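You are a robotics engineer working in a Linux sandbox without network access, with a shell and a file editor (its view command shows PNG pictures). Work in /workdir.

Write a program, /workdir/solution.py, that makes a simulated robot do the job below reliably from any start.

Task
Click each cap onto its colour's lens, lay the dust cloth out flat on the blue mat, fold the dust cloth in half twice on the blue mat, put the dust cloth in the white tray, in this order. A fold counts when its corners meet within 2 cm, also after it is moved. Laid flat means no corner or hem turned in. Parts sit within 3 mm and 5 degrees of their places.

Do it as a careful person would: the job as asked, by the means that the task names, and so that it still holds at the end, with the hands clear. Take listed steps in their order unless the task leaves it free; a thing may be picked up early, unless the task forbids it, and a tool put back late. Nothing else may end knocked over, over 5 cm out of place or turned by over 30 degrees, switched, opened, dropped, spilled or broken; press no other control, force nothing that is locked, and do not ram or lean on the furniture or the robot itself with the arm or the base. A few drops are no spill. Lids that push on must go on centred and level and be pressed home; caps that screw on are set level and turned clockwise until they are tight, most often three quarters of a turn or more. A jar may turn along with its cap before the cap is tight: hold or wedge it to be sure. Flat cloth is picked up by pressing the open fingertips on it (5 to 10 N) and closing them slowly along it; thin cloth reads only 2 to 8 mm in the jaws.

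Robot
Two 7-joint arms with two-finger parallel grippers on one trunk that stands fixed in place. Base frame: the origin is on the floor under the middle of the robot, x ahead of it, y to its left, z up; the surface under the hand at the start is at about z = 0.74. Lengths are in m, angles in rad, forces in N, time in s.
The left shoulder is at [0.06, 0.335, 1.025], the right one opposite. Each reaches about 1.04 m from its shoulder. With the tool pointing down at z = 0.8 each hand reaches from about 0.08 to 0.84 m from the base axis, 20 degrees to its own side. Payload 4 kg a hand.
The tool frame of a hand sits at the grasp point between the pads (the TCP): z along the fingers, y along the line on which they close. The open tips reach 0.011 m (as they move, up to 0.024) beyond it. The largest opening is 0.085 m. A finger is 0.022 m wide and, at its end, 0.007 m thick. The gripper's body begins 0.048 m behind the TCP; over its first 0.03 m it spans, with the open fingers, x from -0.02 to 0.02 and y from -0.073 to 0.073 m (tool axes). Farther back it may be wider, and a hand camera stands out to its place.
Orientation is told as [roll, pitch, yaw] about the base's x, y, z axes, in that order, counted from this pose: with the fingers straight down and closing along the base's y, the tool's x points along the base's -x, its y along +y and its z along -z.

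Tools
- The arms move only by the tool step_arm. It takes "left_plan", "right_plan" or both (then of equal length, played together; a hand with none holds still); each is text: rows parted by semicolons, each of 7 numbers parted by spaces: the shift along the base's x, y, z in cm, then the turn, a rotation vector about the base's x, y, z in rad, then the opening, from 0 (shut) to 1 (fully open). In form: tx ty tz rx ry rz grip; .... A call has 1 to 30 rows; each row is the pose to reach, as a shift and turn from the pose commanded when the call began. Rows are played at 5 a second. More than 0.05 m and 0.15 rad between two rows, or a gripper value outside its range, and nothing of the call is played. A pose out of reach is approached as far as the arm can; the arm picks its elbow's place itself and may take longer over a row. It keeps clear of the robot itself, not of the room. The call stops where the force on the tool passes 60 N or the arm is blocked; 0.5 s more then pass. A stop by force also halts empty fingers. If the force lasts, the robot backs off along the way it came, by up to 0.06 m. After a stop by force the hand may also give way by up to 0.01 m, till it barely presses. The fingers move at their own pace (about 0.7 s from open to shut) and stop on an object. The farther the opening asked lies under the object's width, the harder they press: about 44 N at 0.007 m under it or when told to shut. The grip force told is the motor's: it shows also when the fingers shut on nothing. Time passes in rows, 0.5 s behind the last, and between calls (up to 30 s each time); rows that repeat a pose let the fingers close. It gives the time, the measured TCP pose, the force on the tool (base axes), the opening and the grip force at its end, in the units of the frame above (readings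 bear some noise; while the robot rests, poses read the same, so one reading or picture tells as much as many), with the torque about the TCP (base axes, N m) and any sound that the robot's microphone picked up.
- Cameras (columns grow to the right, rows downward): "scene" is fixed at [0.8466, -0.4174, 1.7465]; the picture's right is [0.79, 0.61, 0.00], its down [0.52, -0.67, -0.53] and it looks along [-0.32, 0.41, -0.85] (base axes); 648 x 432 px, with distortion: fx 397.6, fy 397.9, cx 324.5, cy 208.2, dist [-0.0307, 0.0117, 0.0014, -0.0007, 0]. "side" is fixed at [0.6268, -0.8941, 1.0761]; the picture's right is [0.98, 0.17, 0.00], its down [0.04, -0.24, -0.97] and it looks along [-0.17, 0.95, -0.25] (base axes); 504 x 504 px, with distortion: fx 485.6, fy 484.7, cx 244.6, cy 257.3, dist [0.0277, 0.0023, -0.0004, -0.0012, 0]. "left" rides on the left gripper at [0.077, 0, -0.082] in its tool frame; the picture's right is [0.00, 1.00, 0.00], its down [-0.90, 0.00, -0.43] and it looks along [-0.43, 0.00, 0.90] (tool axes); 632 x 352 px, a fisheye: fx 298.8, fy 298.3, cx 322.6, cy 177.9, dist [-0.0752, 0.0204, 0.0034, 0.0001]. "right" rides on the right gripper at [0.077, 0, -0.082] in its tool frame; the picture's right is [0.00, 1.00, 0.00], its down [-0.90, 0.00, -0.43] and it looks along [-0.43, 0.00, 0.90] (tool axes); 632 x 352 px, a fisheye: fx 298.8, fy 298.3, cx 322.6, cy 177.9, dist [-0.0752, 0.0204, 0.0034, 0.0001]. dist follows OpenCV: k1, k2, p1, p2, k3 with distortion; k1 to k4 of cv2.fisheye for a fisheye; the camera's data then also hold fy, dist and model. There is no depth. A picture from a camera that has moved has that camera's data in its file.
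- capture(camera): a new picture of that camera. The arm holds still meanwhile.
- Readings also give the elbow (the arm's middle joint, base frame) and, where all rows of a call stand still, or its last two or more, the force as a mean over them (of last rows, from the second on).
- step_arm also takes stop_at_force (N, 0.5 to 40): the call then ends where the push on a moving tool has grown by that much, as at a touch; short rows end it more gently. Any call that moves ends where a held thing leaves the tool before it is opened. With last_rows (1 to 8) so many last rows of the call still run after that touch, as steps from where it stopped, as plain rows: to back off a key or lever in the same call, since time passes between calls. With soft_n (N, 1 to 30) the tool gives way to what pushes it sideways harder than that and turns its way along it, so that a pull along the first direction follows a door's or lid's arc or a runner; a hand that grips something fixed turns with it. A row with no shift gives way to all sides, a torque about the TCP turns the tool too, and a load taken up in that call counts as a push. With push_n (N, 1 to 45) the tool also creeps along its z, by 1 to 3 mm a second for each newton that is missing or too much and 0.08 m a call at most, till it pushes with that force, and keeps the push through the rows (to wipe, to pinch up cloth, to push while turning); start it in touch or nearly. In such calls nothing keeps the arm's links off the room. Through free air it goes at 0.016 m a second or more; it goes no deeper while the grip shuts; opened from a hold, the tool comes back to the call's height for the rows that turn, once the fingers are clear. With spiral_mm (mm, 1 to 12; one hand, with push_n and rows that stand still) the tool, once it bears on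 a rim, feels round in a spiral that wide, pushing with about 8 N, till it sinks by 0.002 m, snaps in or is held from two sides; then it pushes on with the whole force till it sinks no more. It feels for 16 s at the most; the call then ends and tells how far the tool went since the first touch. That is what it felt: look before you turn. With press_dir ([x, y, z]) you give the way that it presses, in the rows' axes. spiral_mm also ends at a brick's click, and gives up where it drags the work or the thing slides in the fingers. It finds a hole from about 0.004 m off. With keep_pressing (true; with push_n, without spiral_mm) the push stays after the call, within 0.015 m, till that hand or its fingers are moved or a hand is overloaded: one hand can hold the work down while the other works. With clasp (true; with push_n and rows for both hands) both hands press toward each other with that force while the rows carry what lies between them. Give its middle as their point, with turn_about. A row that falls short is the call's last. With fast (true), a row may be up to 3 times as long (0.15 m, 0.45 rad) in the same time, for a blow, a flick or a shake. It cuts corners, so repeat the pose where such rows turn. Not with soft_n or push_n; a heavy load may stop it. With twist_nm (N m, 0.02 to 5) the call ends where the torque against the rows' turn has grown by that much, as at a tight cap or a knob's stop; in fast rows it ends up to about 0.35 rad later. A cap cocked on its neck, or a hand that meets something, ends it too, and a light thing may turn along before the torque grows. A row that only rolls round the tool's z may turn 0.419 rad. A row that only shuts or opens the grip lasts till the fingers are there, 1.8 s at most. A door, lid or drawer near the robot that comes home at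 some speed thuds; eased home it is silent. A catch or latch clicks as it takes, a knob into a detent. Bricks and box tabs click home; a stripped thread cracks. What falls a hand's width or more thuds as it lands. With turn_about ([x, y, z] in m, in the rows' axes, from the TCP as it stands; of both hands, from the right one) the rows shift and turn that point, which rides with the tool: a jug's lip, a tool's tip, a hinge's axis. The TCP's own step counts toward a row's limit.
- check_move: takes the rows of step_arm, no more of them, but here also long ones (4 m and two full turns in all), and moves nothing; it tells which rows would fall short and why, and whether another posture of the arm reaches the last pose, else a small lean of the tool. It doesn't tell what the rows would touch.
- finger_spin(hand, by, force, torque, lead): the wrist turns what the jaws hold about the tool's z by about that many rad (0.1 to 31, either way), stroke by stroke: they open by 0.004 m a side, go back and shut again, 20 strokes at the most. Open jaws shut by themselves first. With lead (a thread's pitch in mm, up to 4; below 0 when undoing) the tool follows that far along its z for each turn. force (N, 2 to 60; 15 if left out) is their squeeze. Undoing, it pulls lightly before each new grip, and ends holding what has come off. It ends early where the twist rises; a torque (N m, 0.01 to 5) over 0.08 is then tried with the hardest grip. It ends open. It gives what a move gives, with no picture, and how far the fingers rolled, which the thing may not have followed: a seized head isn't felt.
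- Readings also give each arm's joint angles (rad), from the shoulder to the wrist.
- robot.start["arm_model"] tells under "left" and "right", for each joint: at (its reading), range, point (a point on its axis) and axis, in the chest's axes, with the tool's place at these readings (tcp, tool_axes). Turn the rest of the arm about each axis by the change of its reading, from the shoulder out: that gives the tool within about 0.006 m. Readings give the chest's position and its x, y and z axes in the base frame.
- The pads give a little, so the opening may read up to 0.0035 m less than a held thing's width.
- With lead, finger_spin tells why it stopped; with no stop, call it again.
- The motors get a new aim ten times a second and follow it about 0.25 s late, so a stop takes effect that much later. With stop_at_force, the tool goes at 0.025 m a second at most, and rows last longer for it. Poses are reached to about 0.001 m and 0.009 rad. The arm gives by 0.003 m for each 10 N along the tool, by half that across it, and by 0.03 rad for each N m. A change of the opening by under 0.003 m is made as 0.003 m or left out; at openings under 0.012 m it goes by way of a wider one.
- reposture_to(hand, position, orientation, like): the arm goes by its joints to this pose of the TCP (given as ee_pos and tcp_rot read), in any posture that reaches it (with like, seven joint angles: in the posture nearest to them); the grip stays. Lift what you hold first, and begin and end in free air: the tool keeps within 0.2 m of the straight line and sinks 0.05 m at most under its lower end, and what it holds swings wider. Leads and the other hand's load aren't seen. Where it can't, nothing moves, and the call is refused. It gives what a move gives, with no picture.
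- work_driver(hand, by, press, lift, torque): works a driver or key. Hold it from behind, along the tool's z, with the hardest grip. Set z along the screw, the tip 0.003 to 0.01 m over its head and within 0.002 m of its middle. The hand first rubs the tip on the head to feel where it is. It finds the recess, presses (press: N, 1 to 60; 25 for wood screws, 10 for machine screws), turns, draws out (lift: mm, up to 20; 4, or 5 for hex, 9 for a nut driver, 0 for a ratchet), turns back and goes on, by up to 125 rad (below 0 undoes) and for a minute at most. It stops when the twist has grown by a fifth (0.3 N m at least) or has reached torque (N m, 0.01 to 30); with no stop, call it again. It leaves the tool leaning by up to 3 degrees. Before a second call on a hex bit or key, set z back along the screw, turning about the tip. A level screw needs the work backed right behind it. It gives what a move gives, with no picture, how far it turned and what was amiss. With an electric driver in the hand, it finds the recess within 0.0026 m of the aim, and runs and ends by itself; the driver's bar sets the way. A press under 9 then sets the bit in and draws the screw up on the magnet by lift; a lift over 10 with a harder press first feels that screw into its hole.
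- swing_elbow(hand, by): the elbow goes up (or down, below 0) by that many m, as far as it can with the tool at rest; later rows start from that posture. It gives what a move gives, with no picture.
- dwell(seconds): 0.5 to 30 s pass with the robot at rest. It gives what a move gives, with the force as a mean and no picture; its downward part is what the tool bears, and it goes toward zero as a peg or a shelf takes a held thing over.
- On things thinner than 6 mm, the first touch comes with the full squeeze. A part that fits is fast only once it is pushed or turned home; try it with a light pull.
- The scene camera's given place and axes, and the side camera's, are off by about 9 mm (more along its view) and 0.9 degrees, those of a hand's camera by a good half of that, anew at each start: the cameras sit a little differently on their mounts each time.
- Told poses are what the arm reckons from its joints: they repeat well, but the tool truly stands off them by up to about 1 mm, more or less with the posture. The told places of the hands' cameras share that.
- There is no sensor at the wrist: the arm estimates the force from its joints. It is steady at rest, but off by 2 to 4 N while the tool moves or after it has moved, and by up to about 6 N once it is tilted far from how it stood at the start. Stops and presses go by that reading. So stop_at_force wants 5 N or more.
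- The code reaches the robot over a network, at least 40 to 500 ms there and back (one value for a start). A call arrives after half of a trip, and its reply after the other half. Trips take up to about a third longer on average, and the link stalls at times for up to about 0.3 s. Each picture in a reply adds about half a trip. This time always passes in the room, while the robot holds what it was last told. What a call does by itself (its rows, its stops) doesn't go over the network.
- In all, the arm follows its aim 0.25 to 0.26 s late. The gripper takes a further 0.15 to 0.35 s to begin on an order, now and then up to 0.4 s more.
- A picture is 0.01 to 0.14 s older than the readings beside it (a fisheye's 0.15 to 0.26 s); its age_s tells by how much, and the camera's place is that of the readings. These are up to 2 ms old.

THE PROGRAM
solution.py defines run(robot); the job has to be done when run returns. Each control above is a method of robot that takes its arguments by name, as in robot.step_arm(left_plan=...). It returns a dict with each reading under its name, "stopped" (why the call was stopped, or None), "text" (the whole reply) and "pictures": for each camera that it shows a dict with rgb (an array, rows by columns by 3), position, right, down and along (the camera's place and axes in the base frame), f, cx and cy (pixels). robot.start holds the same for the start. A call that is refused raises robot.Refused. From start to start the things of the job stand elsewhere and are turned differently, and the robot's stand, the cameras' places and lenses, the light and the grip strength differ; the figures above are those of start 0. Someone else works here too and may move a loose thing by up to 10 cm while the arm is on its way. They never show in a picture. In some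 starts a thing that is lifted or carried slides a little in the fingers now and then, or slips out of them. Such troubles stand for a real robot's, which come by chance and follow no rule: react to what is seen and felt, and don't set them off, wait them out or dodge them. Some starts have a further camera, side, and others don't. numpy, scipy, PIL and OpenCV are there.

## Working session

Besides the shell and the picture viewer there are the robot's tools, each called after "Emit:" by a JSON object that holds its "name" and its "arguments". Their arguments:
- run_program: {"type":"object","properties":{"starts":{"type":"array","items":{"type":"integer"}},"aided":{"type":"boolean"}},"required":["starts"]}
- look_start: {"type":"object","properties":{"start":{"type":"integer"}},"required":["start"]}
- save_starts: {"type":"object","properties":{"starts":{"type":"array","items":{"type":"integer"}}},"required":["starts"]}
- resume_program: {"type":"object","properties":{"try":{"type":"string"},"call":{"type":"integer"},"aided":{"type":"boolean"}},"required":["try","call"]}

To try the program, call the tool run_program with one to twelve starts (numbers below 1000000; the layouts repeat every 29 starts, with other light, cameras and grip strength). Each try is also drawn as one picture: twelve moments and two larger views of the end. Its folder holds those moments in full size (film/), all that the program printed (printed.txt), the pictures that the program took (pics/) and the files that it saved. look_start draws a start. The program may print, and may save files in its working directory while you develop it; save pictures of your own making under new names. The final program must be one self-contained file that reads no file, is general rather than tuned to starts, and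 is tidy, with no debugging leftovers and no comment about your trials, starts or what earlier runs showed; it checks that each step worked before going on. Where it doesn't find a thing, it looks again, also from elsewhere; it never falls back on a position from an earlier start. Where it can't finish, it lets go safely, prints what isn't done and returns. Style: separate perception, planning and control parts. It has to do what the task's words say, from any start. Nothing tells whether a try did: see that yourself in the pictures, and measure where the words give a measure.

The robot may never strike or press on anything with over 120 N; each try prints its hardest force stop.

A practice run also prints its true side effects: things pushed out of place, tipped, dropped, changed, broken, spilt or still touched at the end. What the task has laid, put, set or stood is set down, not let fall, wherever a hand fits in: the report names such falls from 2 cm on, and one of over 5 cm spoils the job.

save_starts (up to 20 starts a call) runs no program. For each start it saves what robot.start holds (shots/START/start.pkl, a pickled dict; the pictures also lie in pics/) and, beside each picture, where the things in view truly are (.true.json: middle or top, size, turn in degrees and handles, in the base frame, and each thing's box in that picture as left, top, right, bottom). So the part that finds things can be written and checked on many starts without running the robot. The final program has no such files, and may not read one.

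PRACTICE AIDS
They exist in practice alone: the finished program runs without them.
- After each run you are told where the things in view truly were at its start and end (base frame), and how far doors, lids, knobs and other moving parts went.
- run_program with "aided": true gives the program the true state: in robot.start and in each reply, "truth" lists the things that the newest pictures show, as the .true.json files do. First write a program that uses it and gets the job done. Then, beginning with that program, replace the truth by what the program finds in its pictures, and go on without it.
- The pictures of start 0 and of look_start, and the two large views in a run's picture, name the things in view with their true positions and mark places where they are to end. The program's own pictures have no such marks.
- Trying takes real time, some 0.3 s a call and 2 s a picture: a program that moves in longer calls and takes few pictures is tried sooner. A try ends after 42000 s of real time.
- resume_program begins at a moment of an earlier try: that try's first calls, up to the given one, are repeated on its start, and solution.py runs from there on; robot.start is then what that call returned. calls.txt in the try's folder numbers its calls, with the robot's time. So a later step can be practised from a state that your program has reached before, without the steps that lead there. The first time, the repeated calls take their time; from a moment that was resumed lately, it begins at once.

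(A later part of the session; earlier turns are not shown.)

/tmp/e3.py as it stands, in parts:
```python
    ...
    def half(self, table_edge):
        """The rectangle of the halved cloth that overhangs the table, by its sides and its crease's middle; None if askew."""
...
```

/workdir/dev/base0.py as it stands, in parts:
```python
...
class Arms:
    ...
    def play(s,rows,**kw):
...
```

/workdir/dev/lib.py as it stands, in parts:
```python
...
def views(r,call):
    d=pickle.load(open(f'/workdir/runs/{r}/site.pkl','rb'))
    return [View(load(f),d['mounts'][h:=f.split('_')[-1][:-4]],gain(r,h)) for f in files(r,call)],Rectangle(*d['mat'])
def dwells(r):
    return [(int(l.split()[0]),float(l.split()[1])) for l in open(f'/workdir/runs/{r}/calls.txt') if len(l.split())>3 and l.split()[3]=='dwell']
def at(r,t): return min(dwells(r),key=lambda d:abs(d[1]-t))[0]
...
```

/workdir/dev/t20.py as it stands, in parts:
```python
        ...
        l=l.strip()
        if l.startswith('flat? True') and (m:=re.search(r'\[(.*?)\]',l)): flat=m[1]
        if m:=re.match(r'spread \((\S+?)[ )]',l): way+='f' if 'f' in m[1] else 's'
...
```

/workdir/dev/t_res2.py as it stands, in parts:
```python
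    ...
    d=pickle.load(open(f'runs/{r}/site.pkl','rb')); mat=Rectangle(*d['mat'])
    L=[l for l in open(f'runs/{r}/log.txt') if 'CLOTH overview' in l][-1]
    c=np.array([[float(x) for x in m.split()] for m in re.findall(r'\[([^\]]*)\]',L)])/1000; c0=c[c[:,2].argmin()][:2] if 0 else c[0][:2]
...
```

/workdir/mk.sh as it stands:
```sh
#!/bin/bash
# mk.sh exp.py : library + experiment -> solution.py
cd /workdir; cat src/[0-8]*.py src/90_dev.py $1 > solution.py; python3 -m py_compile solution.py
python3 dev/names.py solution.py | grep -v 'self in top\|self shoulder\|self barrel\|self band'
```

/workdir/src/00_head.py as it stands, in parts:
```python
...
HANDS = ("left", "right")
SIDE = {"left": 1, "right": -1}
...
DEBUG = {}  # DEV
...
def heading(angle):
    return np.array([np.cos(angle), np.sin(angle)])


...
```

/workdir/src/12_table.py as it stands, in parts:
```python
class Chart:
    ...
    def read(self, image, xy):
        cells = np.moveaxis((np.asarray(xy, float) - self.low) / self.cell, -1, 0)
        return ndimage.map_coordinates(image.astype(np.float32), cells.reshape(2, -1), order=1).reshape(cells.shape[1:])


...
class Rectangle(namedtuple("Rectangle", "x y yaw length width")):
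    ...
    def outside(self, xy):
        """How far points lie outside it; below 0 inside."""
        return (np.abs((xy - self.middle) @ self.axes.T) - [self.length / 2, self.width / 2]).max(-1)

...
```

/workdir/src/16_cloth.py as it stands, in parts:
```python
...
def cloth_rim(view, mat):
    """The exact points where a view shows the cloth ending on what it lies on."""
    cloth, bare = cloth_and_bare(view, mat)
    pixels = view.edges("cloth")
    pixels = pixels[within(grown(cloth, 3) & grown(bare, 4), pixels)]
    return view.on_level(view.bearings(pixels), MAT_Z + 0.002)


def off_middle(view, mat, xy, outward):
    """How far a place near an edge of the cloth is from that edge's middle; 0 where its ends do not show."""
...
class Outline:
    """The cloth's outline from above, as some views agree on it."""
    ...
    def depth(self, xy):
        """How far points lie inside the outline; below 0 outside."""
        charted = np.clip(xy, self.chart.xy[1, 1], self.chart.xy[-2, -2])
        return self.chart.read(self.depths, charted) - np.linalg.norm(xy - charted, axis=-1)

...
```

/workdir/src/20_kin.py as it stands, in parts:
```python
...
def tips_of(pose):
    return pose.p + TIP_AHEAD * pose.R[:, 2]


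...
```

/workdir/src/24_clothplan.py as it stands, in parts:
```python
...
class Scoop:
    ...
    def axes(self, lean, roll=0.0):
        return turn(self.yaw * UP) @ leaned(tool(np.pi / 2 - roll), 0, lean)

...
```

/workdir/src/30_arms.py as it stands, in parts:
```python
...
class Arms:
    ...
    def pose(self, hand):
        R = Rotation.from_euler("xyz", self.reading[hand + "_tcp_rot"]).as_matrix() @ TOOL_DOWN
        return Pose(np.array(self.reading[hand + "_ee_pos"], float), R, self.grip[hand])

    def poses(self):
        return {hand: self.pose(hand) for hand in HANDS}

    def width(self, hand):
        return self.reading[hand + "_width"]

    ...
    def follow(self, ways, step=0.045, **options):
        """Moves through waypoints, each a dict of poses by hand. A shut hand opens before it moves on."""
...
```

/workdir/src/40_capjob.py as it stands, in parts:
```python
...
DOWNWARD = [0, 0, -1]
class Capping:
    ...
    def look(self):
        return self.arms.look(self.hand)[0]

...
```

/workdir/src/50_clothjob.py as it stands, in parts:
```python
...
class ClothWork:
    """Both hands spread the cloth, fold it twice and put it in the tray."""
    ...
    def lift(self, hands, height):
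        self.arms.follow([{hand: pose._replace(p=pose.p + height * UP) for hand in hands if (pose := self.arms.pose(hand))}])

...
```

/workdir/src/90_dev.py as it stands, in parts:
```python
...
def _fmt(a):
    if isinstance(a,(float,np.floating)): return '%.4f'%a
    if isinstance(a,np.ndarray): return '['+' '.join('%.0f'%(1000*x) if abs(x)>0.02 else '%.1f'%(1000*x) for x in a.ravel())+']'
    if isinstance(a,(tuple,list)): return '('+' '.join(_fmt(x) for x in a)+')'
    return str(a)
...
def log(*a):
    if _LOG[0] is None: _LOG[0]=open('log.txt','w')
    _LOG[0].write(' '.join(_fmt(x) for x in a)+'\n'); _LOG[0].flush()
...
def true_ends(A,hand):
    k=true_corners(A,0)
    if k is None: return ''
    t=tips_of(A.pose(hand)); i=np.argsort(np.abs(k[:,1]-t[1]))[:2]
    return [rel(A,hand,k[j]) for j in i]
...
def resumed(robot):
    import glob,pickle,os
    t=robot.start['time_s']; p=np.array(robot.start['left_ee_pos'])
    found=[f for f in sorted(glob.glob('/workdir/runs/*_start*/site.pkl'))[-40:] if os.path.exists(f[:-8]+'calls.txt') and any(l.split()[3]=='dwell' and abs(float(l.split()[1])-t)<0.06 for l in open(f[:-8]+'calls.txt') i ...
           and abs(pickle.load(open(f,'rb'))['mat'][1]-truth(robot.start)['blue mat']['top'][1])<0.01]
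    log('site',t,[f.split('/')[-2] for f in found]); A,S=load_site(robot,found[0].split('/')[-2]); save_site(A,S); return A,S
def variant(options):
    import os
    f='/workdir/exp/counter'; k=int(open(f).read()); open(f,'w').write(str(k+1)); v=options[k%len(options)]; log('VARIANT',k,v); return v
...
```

View /workdir/v/m.png

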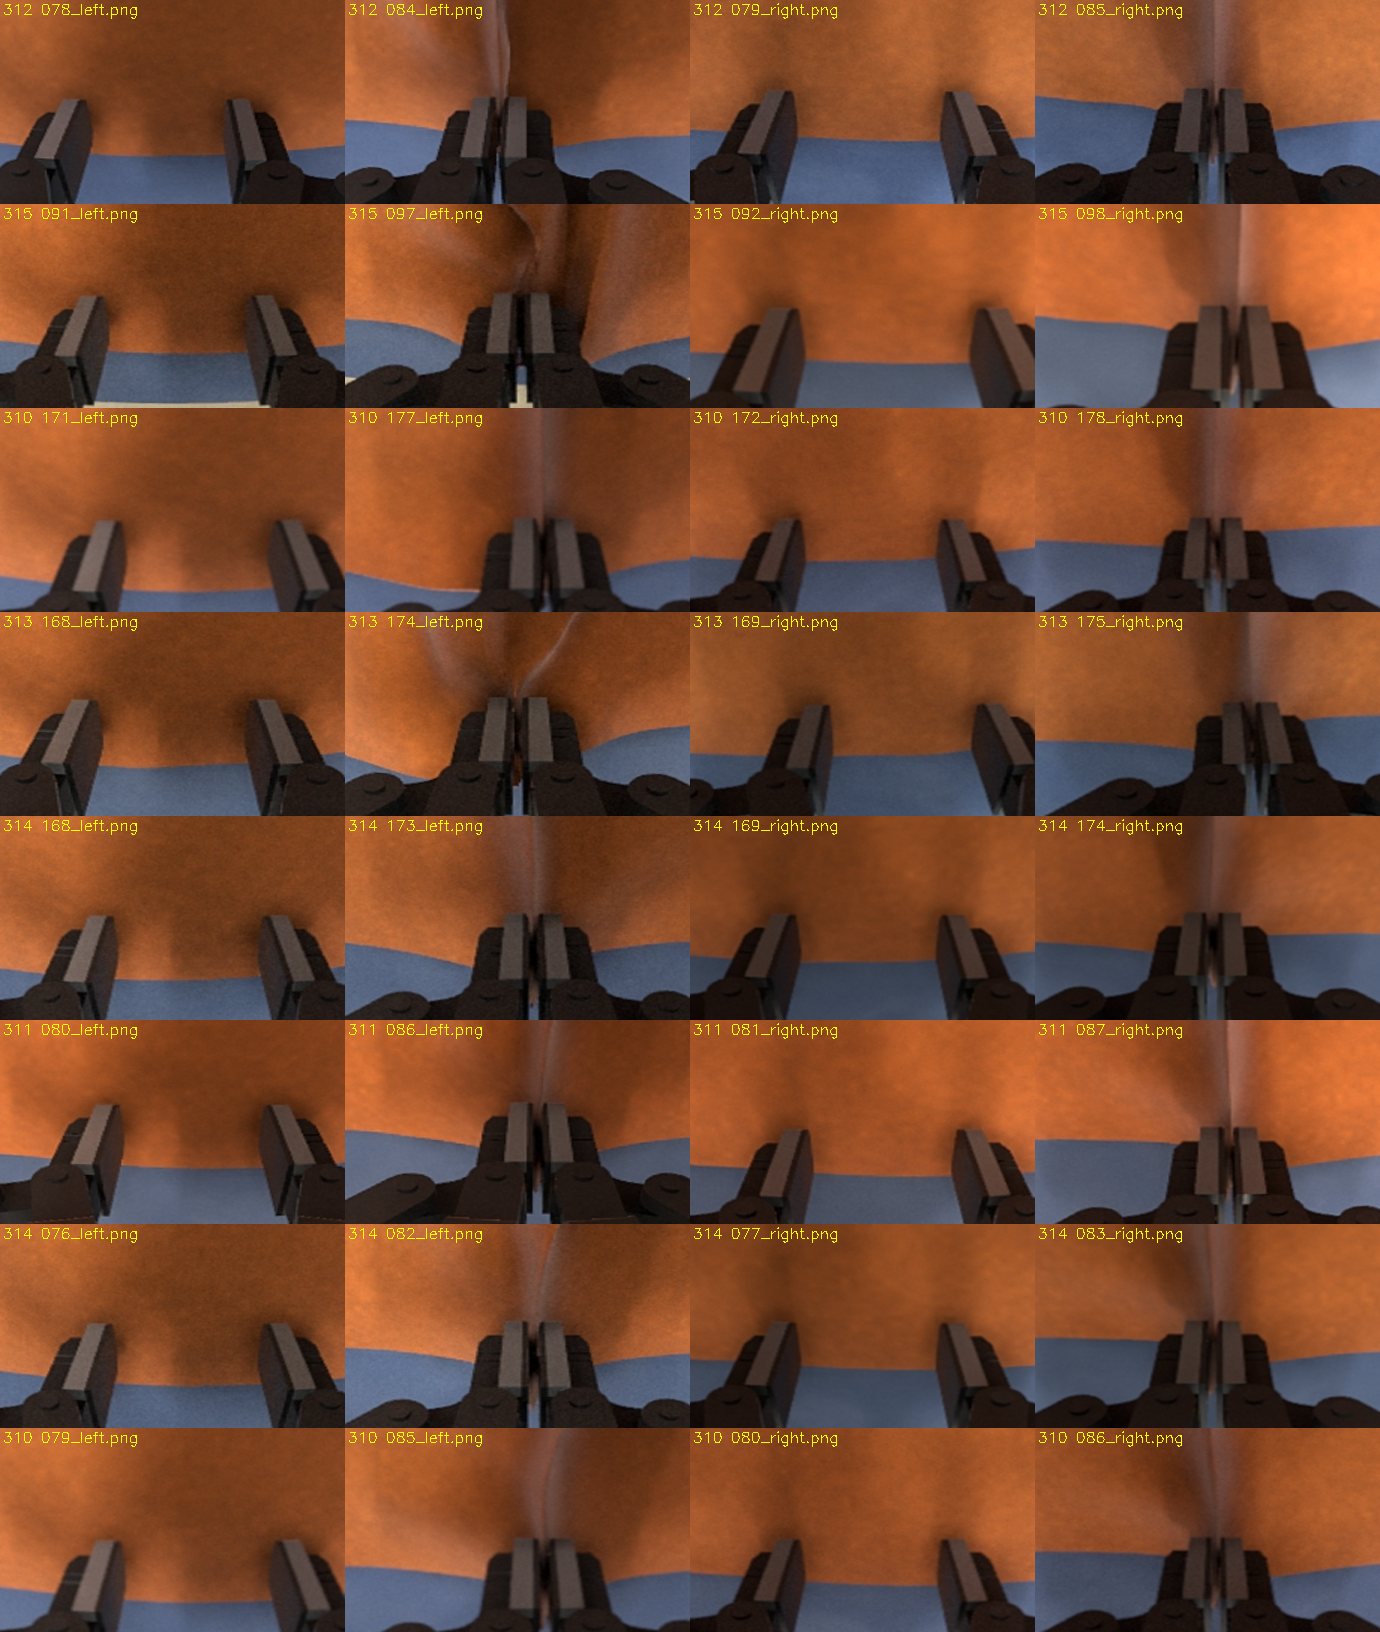

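```bash
cd /workdir && cat > exp/f3.py <<'E'
def ends(A,tag):
    A.look('left'); out=[]
    for h in HANDS:
        e=sorted(true_ends(A,h),key=lambda e:e[2]); out+=[h[0],*(x[[0,2]] for x in e),'gap %.0f'%(1000*np.linalg.norm((e[0]-e[1])[[0,2]])),'w%.1f'%(1000*A.width(h))]
    log(tag,*out)
def moved(A,d,grip=None): return {h:p._replace(p=p.p+np.array(d)*[1,SIDE[h],1],grip=grip or p.grip) for h,p in A.poses().items()}
def run(robot):
    try:
        A,S=resumed(robot); W=ClothWork(A,S)
        out,op,shares,force=variant(eval(open('/workdir/exp/variants').read()))
        A.follow([moved(A,[0,0,0.02]),moved(A,[0,out,0.02],op),moved(A,[0,out,0],op)],step=0.01)
        A.play({h:[p._replace(grip=s*op) for s in shares] for h,p in A.poses().items()},push_n=force,press_dir=DOWNWARD)
        W.lift(HANDS,0.025); seen=[]
        for v,h in zip(A.look(*HANDS),HANDS):
            off_middle(v,S.mat,tips_of(A.pose(h))[:2],SIDE[h]*np.pi/2); seen+=[np.array(DEBUG['ends'])]
        W.lift(HANDS,0.2); ends(A,_fmt(seen))
    except Exception as e:
        import traceback; log('CRASH',traceback.format_exc()[-600:])
E
echo "[(0.01,0.5,(1,1,0,0),9)]" > exp/variants; echo 0 > exp/counter; ./mk.sh exp/f3.py
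```

```text
(no output)
```

Emit:
{"name": "resume_program", "arguments": {"try": "178_start312", "call": 61, "aided": true}}

```text
start 312: the program ran to its end; ended at 123 s after 9 calls; force stops 0; side effects: lc cloth is still touched; picture: runs/183_start312/film.png
truly, at the start (base frame, m): purple lens cap middle [0.686, -0.349, 0.746], turned -92.0 degrees; red lens cap middle [0.636, -0.276, 0.746], turned 179.0 degrees; yellow lens cap middle [0.502, -0.295, 0.746], turned 2.0 degrees; green lens cap middle [0.758, -0.297, 0.746], turned -171.0 degrees; blue lens cap middle [0.577, -0.314, 0.746], turned 171.0 degrees; dust cloth middle [0.655, 0.071, 0.751], its own corners [[0.531, -0.133, 0.743], [0.678, -0.063, 0.743], [0.788, 0.265, 0.762], [0.653, 0.198, 0.743]], 39% lying open; blue mat top [0.675, 0.09, 0.742], turned -90.0 degrees; white tray top [0.582, 0.48, 0.744], turned -90.0 degrees; chamber cover middle [0.58, -0.47, 0.757], turned -90.0 degrees; white tray middle [0.582, 0.48, 0.755], turned -90.0 degrees; scrap tray middle [0.72, -0.47, 0.751], turned -90.0 degrees
truly, at the end (base frame, m): purple lens cap middle [0.686, -0.349, 0.746], turned -92.0 degrees; red lens cap middle [0.636, -0.276, 0.746], turned 179.0 degrees; yellow lens cap middle [0.502, -0.295, 0.746], turned 2.0 degrees; green lens cap middle [0.758, -0.297, 0.746], turned -171.0 degrees; blue lens cap middle [0.577, -0.314, 0.746], turned 171.0 degrees; dust cloth middle [0.65, 0.055, 0.875], its own corners [[0.652, -0.099, 0.783], [0.648, 0.197, 0.782], [0.641, 0.207, 0.784], [0.631, -0.088, 0.781]], 8% lying open; blue mat top [0.675, 0.09, 0.742], turned -90.0 degrees; white tray top [0.582, 0.48, 0.744], turned -90.0 degrees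; white tray middle [0.582, 0.48, 0.755], turned -90.0 degrees; microscope leaflet middle [0.901, -0.39, 0.873], turned 90.0 degrees; chamber cover middle [0.58, -0.47, 0.757], turned -90.0 degrees
```

Emit:
{"name": "resume_program", "arguments": {"try": "178_start315", "call": 73, "aided": true}}

```text
start 315: the program ran to its end; ended at 130 s after 9 calls; force stops 0; side effects: lc cloth is still touched; picture: runs/184_start315/film.png
truly, at the start (base frame, m): purple lens cap middle [0.623, -0.453, 0.746], turned 176.0 degrees; red lens cap middle [0.569, -0.445, 0.746], turned 24.0 degrees; yellow lens cap middle [0.502, -0.459, 0.746], turned -93.0 degrees; green lens cap middle [0.691, -0.459, 0.746], turned -123.0 degrees; blue lens cap middle [0.493, -0.573, 0.746], turned -101.0 degrees; dust cloth middle [0.714, -0.074, 0.751], its own corners [[0.606, -0.287, 0.743], [0.75, -0.205, 0.743], [0.829, 0.131, 0.761], [0.701, 0.053, 0.743]], 39% lying open; blue mat top [0.675, -0.06, 0.742], turned -90.0 degrees; white tray top [0.684, 0.352, 0.744], turned -89.0 degrees; chamber cover middle [0.58, -0.62, 0.757], turned -90.0 degrees; scrap tray middle [0.72, -0.62, 0.751], turned -90.0 degrees
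truly, at the end (base frame, m): purple lens cap middle [0.623, -0.453, 0.746], turned 176.0 degrees; red lens cap middle [0.569, -0.445, 0.746], turned 24.0 degrees; yellow lens cap middle [0.502, -0.459, 0.746], turned -93.0 degrees; green lens cap middle [0.691, -0.459, 0.746], turned -123.0 degrees; blue lens cap middle [0.493, -0.573, 0.746], turned -101.0 degrees; dust cloth middle [0.654, 0.0, 0.871], its own corners [[0.655, -0.152, 0.784], [0.645, 0.143, 0.78], [0.64, 0.148, 0.776], [0.635, -0.146, 0.781]], 8% lying open; blue mat top [0.675, -0.06, 0.742], turned -90.0 degrees; white tray top [0.684, 0.352, 0.744], turned -89.0 degrees; white tray middle [0.684, 0.352, 0.755], turned -89.0 degrees
```

Emit:
{"name": "resume_program", "arguments": {"try": "178_start310", "call": 138, "aided": true}}

```text
start 310: the program ran to its end; ended at 293 s after 9 calls; force stops 0; side effects: lc cloth is still touched; picture: runs/185_start310/film.png
truly, at the start (base frame, m): purple lens cap middle [0.679, -0.394, 0.746], turned -60.0 degrees; red lens cap middle [0.584, -0.353, 0.746], turned -91.0 degrees; yellow lens cap middle [0.474, -0.479, 0.746], turned 30.0 degrees; green lens cap middle [0.746, -0.381, 0.746], turned 132.0 degrees; blue lens cap middle [0.493, -0.363, 0.746], turned -162.0 degrees; dust cloth middle [0.616, 0.021, 0.751], its own corners [[0.486, -0.178, 0.743], [0.635, -0.114, 0.743], [0.755, 0.211, 0.76], [0.618, 0.148, 0.743]], 39% lying open; blue mat top [0.675, 0.04, 0.742], turned -90.0 degrees; white tray top [0.613, 0.445, 0.744], turned -89.0 degrees; chamber cover middle [0.58, -0.52, 0.757], turned -90.0 degrees
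truly, at the end (base frame, m): purple lens cap middle [0.679, -0.394, 0.746], turned -60.0 degrees; red lens cap middle [0.584, -0.353, 0.746], turned -91.0 degrees; yellow lens cap middle [0.474, -0.479, 0.746], turned 30.0 degrees; green lens cap middle [0.746, -0.381, 0.746], turned 132.0 degrees; blue lens cap middle [0.493, -0.363, 0.746], turned -162.0 degrees; dust cloth middle [0.697, 0.008, 0.871], its own corners [[0.696, -0.14, 0.777], [0.701, 0.153, 0.784], [0.703, 0.156, 0.778], [0.698, -0.142, 0.774]], 7% lying open; blue mat top [0.675, 0.04, 0.742], turned -90.0 degrees; white tray top [0.613, 0.445, 0.744], turned -89.0 degrees; white tray middle [0.613, 0.445, 0.755], turned -89.0 degrees; microscope leaflet middle [0.901, -0.44, 0.873], turned 90.0 degrees
```

Emit:
{"name": "resume_program", "arguments": {"try": "178_start313", "call": 138, "aided": true}}

```text
start 313: the program ran to its end; ended at 269 s after 9 calls; force stops 0; side effects: lc cloth is still touched; picture: runs/186_start313/film.png
truly, at the start (base frame, m): purple lens cap middle [0.77, -0.499, 0.746], turned 80.0 degrees; red lens cap middle [0.753, -0.433, 0.746], turned 13.0 degrees; yellow lens cap middle [0.481, -0.471, 0.746], turned -97.0 degrees; green lens cap middle [0.671, -0.453, 0.746], turned 61.0 degrees; blue lens cap middle [0.569, -0.453, 0.746], turned -61.0 degrees; dust cloth middle [0.667, -0.033, 0.751], its own corners [[0.587, -0.256, 0.743], [0.718, -0.159, 0.743], [0.754, 0.185, 0.762], [0.638, 0.092, 0.743]], 38% lying open; blue mat top [0.675, -0.06, 0.742], turned -90.0 degrees; white tray top [0.698, 0.343, 0.744], turned -88.0 degrees; chamber cover middle [0.58, -0.62, 0.757], turned -90.0 degrees
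truly, at the end (base frame, m): purple lens cap middle [0.77, -0.499, 0.746], turned 80.0 degrees; red lens cap middle [0.753, -0.433, 0.746], turned 13.0 degrees; yellow lens cap middle [0.481, -0.471, 0.746], turned -97.0 degrees; green lens cap middle [0.671, -0.453, 0.746], turned 61.0 degrees; blue lens cap middle [0.569, -0.453, 0.746], turned -61.0 degrees; dust cloth middle [0.702, -0.02, 0.878], its own corners [[0.705, -0.166, 0.768], [0.7, 0.131, 0.786], [0.709, 0.123, 0.79], [0.722, -0.173, 0.808]], 8% lying open; blue mat top [0.675, -0.06, 0.742], turned -90.0 degrees; white tray top [0.698, 0.343, 0.744], turned -88.0 degrees; white tray middle [0.698, 0.343, 0.755], turned -88.0 degrees
```

```bash
cd /workdir; grep -v "^site" runs/18[3-6]_*/log.txt | cut -d/ -f2- | sed 's/_start/:/; s/.log.txt//'
```

```text
183:312:VARIANT 0 (0.0100 0.5000 (1 1 0 0) 9)
183:312:([170 -168] [173 -114]) l [-13.3 178] [-3.4 180] gap 10 w2.4 r [-13.2 179] [-3.0 182] gap 11 w2.8
184:315:VARIANT 1 (0.0100 0.5000 (1 1 0 0) 9)
184:315:([179 -174] [177 -178]) l [-0.0 181] [-5.0 184] gap 6 w2.4 r [-14.6 178] [-6.3 180] gap 9 w2.4
185:310:VARIANT 2 (0.0100 0.5000 (1 1 0 0) 9)
185:310:([173 -178] [180 -174]) l [-13.1 176] [-16.0 183] gap 8 w2.9 r [-4.8 182] [-6.8 185] gap 4 w1.9
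186:313:VARIANT 3 (0.0100 0.5000 (1 1 0 0) 9)
186:313:([175 -164] [137 -179]) l [-8.2 172] [-15.2 176] gap 8 w2.4 r [-11.6 154] [-4.7 194] gap 41 w2.4
```

```bash
cd /workdir; cat dev/lib.py dev/t11.py; sed -n 1,94p src/10_see.py
```

```text
import sys,glob,json,pickle; sys.path.insert(0,'/workdir/dev'); sys.path.insert(0,'/workdir')
from cam import load; from layouts import things; from montage import montage
for _f in sorted(glob.glob('/workdir/src/[0-8]*.py')): exec(compile(open(_f).read(),_f,'exec'))
def files(r,call):
    """pictures taken by the captures that follow this dwell call"""
    r='/workdir/runs/'+r; L=[l.split() for l in open(r+'/calls.txt') if len(l.split())>3 and l.split()[0].isdigit()]
    caps=[int(l[0]) for l in L if l[3]=='capture']; fs=[f for f in sorted(glob.glob(r+'/pics/*.png')) if not f.split('/')[-1].startswith('000')]
    caps=caps[len(caps)-len(fs):]; out=[]; k=call+1
    while k in caps: out.append(fs[caps.index(k)]); k+=1
    return out
def views(r,call):
    d=pickle.load(open(f'/workdir/runs/{r}/site.pkl','rb'))
    return [View(load(f),d['mounts'][h:=f.split('_')[-1][:-4]],gain(r,h)) for f in files(r,call)],Rectangle(*d['mat'])
def dwells(r):
    return [(int(l.split()[0]),float(l.split()[1])) for l in open(f'/workdir/runs/{r}/calls.txt') if len(l.split())>3 and l.split()[3]=='dwell']
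def at(r,t): return min(dwells(r),key=lambda d:abs(d[1]-t))[0]
def crop(v,xy,h,size=330,z=0.748):
    P=v.project(np.array([[xy[0]+i*h,xy[1]+j*h,z] for i in(-1,1) for j in(-1,1)])); c=v.project(np.array([xy[0],xy[1],z])); n=int(np.ptp(P,axis=0).max())
    return cv2.resize(cv2.getRectSubPix(v.rgb[:,:,::-1].copy(),(n,n),tuple(map(float,c))),(size,size),interpolation=cv2.INTER_CUBIC)

def gain(r,h):
    try: return gain_for(load(f'/workdir/runs/{r}/pics/000_{h}.png'))
    except Exception: return 1.0
from lib import *
import re
def ends(v,mat,xy,yaw,lo,hi):
    rim=cloth_rim(v,mat); out,along=Rectangle(0,0,yaw,0,0).axes@(rim[mat.outside(rim)<-0.004]-xy).T
    e=[along[(out>lo)&(out<hi)&(w*along>0.08)] for w in (1,-1)]
    return 1000*np.mean([np.median(x) for x in e]) if min(map(len,e))>3 else np.nan
for d in sorted(glob.glob('/workdir/runs/%s_start*'%sys.argv[1])):
    r=d.split('/')[-1]
    for m in re.finditer(r' off (\w+) .* t (\S+) true \((\[.*?\]) (\[.*?\])\) tips (\S+) (\S+) (\S+)',open(d+'/log.txt').read()):
        c=at(r,float(m[2])); D=[x for x,_ in dwells(r)]; k=HANDS.index(m[1]); xy=np.array([float(m[5]),float(m[6])]); yaw=float(m[7])
        (va,mat),(vb,_)=views(r,c),views(r,D[D.index(c)-1]); true=np.mean([float(m[i][1:-1].split()[1]) for i in (3,4)])
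        print(r[9:],m[1][0],'true %5.1f |'%true,*['%5.1f (%5.1f)'%(a:=ends(va[k],mat,xy,yaw,lo,hi),a-ends(vb[k],mat,xy,yaw,lo,hi)) for lo,hi in((-0.028,0.004),(-0.005,0.01),(-0.07,-0.03),(-0.12,0))])

# ---------------------------------------------------------------------------
# Perception: cameras
# ---------------------------------------------------------------------------

# Hue range in degrees, least saturation, least brightness, and the RGB weights that bring it out.
PAINTS = {
    "purple": (250, 310, 0.16, 0.2, (0, -1, 1)),
    "red": (340, 372, 0.25, 0.25, (1, -1.3, 0.3)),
    "yellow": (43, 72, 0.36, 0.4, (0, 1, -1)),
    "green": (100, 170, 0.18, 0.15, (-1, 1, 0)),
    "blue": (205, 235, 0.44, 0.3, (-1, 0, 1)),
    "mat": (178, 245, 0.14, 0.15, (-1, 0, 1)),
    "table": (26, 100, 0.03, 0.42, (1, 0, -1)),
    "cloth": (-10, 48, 0.46, 0.2, (1, -0.2, -0.8)),
    "warm": (-25, 62, 0.18, 0.2, (1, -0.2, -0.8)),
}
CAP_COLOURS = ("purple", "red", "yellow", "green", "blue")


class View:
    """A picture, brightened by a gain, and its fisheye camera, whose told place is corrected by a mount (shift and turn)."""

    def __init__(self, picture, mount, gain):
        self.rgb = picture["rgb"]  # DEV
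        self.smooth = cv2.GaussianBlur(np.minimum(np.float32(picture["rgb"]) * (gain / 255), 1), (0, 0), 0.6)
        self.hsv = cv2.cvtColor(self.smooth, cv2.COLOR_RGB2HSV)
        self.mount = mount
        self.told_place = np.array(picture["position"], float)
        self.told_axes = Rotation.from_matrix(np.array([picture[k] for k in ("right", "down", "along")]).T).as_matrix()
        self.focal = np.array([picture["f"], picture["fy"]])
        self.middle = np.array([picture["cx"], picture["cy"]])
        self.matrix = np.array([[self.focal[0], 0, self.middle[0]], [0, self.focal[1], self.middle[1]], [0, 0, 1]])
        self.dist = np.array(picture["dist"], float)
        value = self.hsv[..., 2]
        self.brightness = value / np.percentile(np.append(value[self.paint("table")], 0.6), 60)

    def frame(self, mount=None):
        mount = self.mount if mount is None else mount
        return self.told_place + self.told_axes @ mount[:3], self.told_axes @ turn(mount[3:])

    def bearings(self, pixels):
        """Unit rays through pixels, in the camera's own axes."""
        if not len(pixels):
            return np.zeros((0, 3))
        flat = cv2.fisheye.undistortPoints(np.asarray(pixels, float).reshape(-1, 1, 2), self.matrix, self.dist).reshape(-1, 2)
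        rays = np.column_stack([flat, np.ones(len(flat))])
        return rays / np.linalg.norm(rays, axis=1, keepdims=True)

    def on_level(self, bearings, z, mount=None):
        """Where rays meet the level z."""
        place, axes = self.frame(mount)
        rays = bearings @ axes.T
        return place[:2] + rays[:, :2] * ((z - place[2]) / np.minimum(rays[:, 2:], -0.02))

    def project(self, points):
        place, axes = self.frame()
        x, y, z = np.moveaxis((np.asarray(points, float) - place) @ axes, -1, 0)
        radius = np.maximum(np.hypot(x, y), 1e-9)
        angle = np.minimum(np.arctan2(radius, z), 1.5)
        scale = angle * np.polyval([*self.dist[::-1], 1], angle ** 2) / radius
        return np.stack([x * scale, y * scale], -1) * self.focal + self.middle

    def paint(self, name):
        """The pixels of a named colour. Glaring white counts as table, which a bright camera shows so."""
        low, high, saturation, brightness, _ = PAINTS[name]
        hue = (self.hsv[..., 0] - low) % 360
        painted = (hue <= high - low) & (self.hsv[..., 1] >= saturation) & (self.hsv[..., 2] >= brightness)
        return painted | (self.smooth.min(2) > 0.93) if name == "table" else painted

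    def edges(self, name):
        """The edges of a named colour, to a fraction of a pixel."""
        return edges(self.smooth @ np.float32(PAINTS[name][4]))


def gain_for(picture):
    """The factor that brings a dim camera's pictures of the workplace up to the usual brightness."""
    return max(1.0, 220 / float(np.percentile(picture["rgb"].max(2), 90)))


def edges(level, contrast=0.08):
    """Where an image passes the middle between its highs and lows nearby."""
    window = np.ones((7, 7), np.uint8)
    high, low = cv2.dilate(level, window), cv2.erode(level, window)
    level = level - (high + low) / 2
    found = []
    for step in ((0, 1), (1, 0)):
        ahead = np.roll(level, np.negative(step), (0, 1))
        crossing = (level * ahead < 0) & (high - low > contrast) & (np.abs(level - ahead) > 0.1 * (high - low))
        rows, columns = np.nonzero(crossing[:-1, :-1])
        share = level[rows, columns] / (level[rows, columns] - ahead[rows, columns])
        found.append(np.column_stack([columns + share * step[1], rows + share * step[0]]))
    return np.vstack(found)
```

```bash
cd /workdir && cat > dev/t22.py <<'E'
from lib import *
import re
def hem(v,mat,xy,yaw,half=0.015,at=0):
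    rim=cloth_rim(v,mat); out,along=Rectangle(0,0,yaw,0,0).axes@(rim-xy).T
    o=out[(np.abs(along-at)<half)&(np.abs(out-0.02)<0.03)]
    return 1000*np.median(o) if len(o)>3 else np.nan
for run in sys.argv[1:]:
  for d in sorted(glob.glob('/workdir/runs/%s_start*'%run)):
    r=d.split('/')[-1]; line=''; K=None
    for l in open(d+'/log.txt'):
        if l.startswith(' CLOTH overview'): K=np.array([[float(x) for x in g.split()] for g in re.findall(r'\[(.*?)\]',l)])/1000
        if m:=re.match(r' off (\w+) .* t (\S+) true \((\[.*?\]) (\[.*?\])\) tips (\S+) (\S+) (\S+)',l):
            c=at(r,float(m[2])); D=[x for x,_ in dwells(r)]; k=HANDS.index(m[1]); xy=np.array([float(m[5]),float(m[6])]); yaw=float(m[7])
            (vb,mat),(vo,_)=views(r,D[D.index(c)-1]),views(r,D[D.index(c)-2])
            o=(K[:,:2]-xy)@heading(yaw); true=1000*np.sort(o)[2:].mean()
            line+=' | %s true %4.1f close %4.1f over %4.1f (ends %4.1f %4.1f)'%(m[1][0],true,hem(vb[k],mat,xy,yaw),hem(vo[k],mat,xy,yaw),hem(vo[k],mat,xy,yaw,at=0.17),hem(vo[k],mat,xy,yaw,at=-0.17))
        if line and (m:=re.match(r' CLOTH half.*\] (.*) open|TROUBLE',l)): print(r[9:],line,m[1]); line=''
E
cd dev && python3 t22.py 177 178
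```

```text
300  | l true 20.0 close 25.8 over 25.4 (ends 22.2 19.1) | r true 18.7 close 17.4 over 17.5 (ends 20.3 21.5) 21:2 30:2
301  | l true 18.1 close 25.9 over 26.2 (ends 21.5 16.4) | r true 18.6 close 16.7 over 16.8 (ends 23.3 18.5) 21:8 30:2
302  | l true 19.0 close 27.0 over 25.8 (ends 23.1 15.6) | r true 18.8 close 15.9 over 15.8 (ends 21.0 19.0) 21:2 30:2
303  | l true 18.4 close 24.1 over 24.6 (ends 21.3 15.8) | r true 20.9 close 17.0 over 17.2 (ends 22.3 20.2) 21:3 30:3
304  | l true 17.8 close 22.4 over 21.9 (ends 20.4 15.2) | r true 17.4 close 15.0 over 15.1 (ends 20.5 17.7) 21:2 30:2
305  | l true 17.9 close 25.6 over 24.9 (ends 22.7 13.7) | r true 20.4 close 17.0 over 16.6 (ends 21.8 19.9) 21:4 30:2
306  | l true 18.8 close 25.1 over 25.3 (ends 22.5 15.7) | r true 18.2 close 15.5 over 15.3 (ends 20.4 18.4) 21:4 30:2
307  | l true 20.8 close 24.9 over 24.9 (ends 19.8 18.9) | r true 17.5 close 16.3 over 17.3 (ends 21.6 20.0) 21:3 30:1
308  | l true 20.1 close 26.8 over 26.9 (ends 21.2 23.0) | r true 18.8 close 16.3 over 16.2 (ends 21.0 19.0) 21:5 30:3
309  | l true 16.7 close 23.0 over 23.3 (ends 22.4 13.2) | r true 19.4 close 17.6 over 18.1 (ends 23.3 21.1) 21:4 30:1
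310  | l true 21.3 close 24.9 over 25.3 (ends 20.6 19.3) | r true 18.5 close 18.5 over 18.4 (ends 23.6 19.8) 21:12 30:3
310  | l true 22.3 close 30.2 over 30.3 (ends 22.4 21.8) | r true 17.8 close 15.0 over 14.7 (ends 17.3 22.4) 21:58 30:30
311  | l true 19.7 close 22.6 over 23.0 (ends 20.8 13.1) | r true 17.1 close 17.0 over 17.2 (ends 21.7 19.0) 21:5 30:2
311  | l true 17.8 close 27.3 over 27.4 (ends 21.7 21.3) | r true 17.0 close 12.7 over 12.1 (ends 18.7 18.1) 21:13 30:11
312  | l true 17.5 close 23.3 over 23.9 (ends 19.9 15.8) | r true 19.6 close 16.1 over 15.8 (ends 22.2 19.0) 21:23 30:15
312  | l true 16.0 close 26.6 over 27.8 (ends 23.9 21.3) | r true 20.3 close 14.3 over 13.0 (ends 19.9 18.9) 21:16 30:11
313  | l true 16.2 close 22.0 over 22.0 (ends 21.0 10.9) | r true 19.8 close 16.0 over 16.4 (ends 20.6 20.9) 21:10 30:3
313  | l true 18.9 close 27.1 over 25.9 (ends 20.3 21.5) | r true 20.8 close 17.0 over 16.2 (ends 18.2 22.8) 21:33 30:26
313  | l true 17.4 close 27.2 over 25.9 (ends 16.3 18.8) | r true 18.4 close 12.8 over 12.5 (ends 20.0 13.5) None
313  | l true 17.8 close 28.7 over 27.0 (ends 22.2 19.1) | r true 19.4 close  8.3 over  7.3 (ends 18.8 19.3) 21:20 30:9
314  | l true 20.1 close 23.6 over 24.6 (ends 20.9 18.0) | r true 19.5 close 16.5 over 16.1 (ends 20.3 19.4) 21:2 30:2
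314  | l true 17.3 close 25.3 over 25.6 (ends 16.2 20.1) | r true 19.0 close 17.6 over 16.6 (ends 19.0 21.5) 21:16 30:6
315  | l true 18.0 close 22.9 over 24.6 (ends 21.5 16.7) | r true 19.8 close 17.4 over 16.6 (ends 23.1 19.0) 21:28 30:14
```

```bash
cd /workdir && cat > dev/t23.py <<'E'
from lib import *
import re
def ends(v,mat,xy,yaw,lo,hi):
    rim=cloth_rim(v,mat); out,along=Rectangle(0,0,yaw,0,0).axes@(rim[mat.outside(rim)<-0.015]-xy).T
    e=[w*along[(out>lo)&(out<hi)&(w*along>0.08)] for w in (1,-1)]
    return '%3.0f+%3.0f=%3.0f'%(*(a:=[1000*np.median(x) for x in e]),sum(a)) if min(map(len,e))>3 else '     -     '
for run in sys.argv[1:]:
  for d in sorted(glob.glob('/workdir/runs/%s_start*'%run)):
    r=d.split('/')[-1]; line=''
    for l in open(d+'/log.txt'):
        if m:=re.match(r' off (\w+) .* t (\S+) true \((\[.*?\]) (\[.*?\])\) tips (\S+) (\S+) (\S+)',l):
            c=at(r,float(m[2])); D=[x for x,_ in dwells(r)]; k=HANDS.index(m[1]); xy=np.array([float(m[5]),float(m[6])]); yaw=float(m[7])
            (va,mat),(vo,_)=views(r,c),views(r,D[D.index(c)-2])
            line+=' | %s d%4.1f '%(m[1][0],1000*Outline(vo,mat).depth(xy))+' '.join(ends(va[k],mat,xy,yaw,*b) for b in ((-0.03,-0.005),(-0.06,-0.02)))
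        if line and (m:=re.match(r' CLOTH half.*\] (.*) open|TROUBLE',l)): print(r[9:],line,m[1]); line=''
E
cd dev && python3 t23.py 177 178
```

```text
300  | l d26.9 182+177=359 182+175=357 | r d17.3 174+175=349 172+177=349 21:2 30:2
301  | l d26.4 178+172=350 177+174=351 | r d16.9 175+176=351 172+178=350 21:8 30:2
302  | l d27.7 180+176=355 180+177=357 | r d17.1 176+176=352 174+178=352 21:2 30:2
303  | l d26.1 179+171=349 179+171=350 | r d18.2 174+176=350 171+178=349 21:3 30:3
304  | l d23.3 178+175=354 178+173=352 | r d17.4 174+175=348 172+176=348 21:2 30:2
305  | l d26.5 181+174=356 182+174=356 | r d16.8 174+175=349 171+177=348 21:4 30:2
306  | l d26.7 177+170=347 177+171=348 | r d16.8 174+177=350 171+177=348 21:4 30:2
307  | l d25.1 181+172=353 181+171=352 | r d18.7 171+176=347 169+177=346 21:3 30:1
308  | l d28.1 179+175=353 178+175=354 | r d16.4 174+174=348 171+177=347 21:5 30:3
309  | l d24.5 178+175=353 179+173=352 | r d19.6 175+174=349 173+176=348 21:4 30:1
310  | l d26.7 181+175=355 180+174=355 | r d20.1 173+177=350 171+179=350 21:12 30:3
310  | l d31.7 174+174=347 173+173=346 | r d15.4 177+172=348 178+169=347 21:58 30:30
311  | l d24.3 179+171=350 179+172=351 | r d19.5 173+176=349 171+178=348 21:5 30:2
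311  | l d29.0 177+181=358 173+179=352 | r d13.9 177+173=350 181+170=351 21:13 30:11
312  | l d25.3 165+170=335 165+172=337 | r d16.5 174+177=351 171+177=348 21:23 30:15
312  | l d28.8 178+179=357 174+176=350 | r d14.5 177+174=351 180+170=350 21:16 30:11
313  | l d23.8 180+173=353 179+173=352 | r d16.7 175+174=349 172+177=349 21:10 30:3
313  | l d27.0 176+180=356 174+176=351 | r d17.8 177+172=349 179+171=350 21:33 30:26
313  | l d26.6 181+184=364 182+174=355 | r d13.8 158+182=340 156+182=339 None
313  | l d29.4 179+175=354 178+173=351 | r d 7.8 181+174=355 174+177=351 21:20 30:9
314  | l d25.4 178+170=349 179+169=348 | r d17.2 171+177=348 169+179=349 21:2 30:2
314  | l d27.1 176+176=352 176+175=351 | r d18.7 174+173=347 176+170=347 21:16 30:6
315  | l d27.1 162+172=334 163+173=336 | r d18.7 176+177=353 173+177=350 21:28 30:14
```

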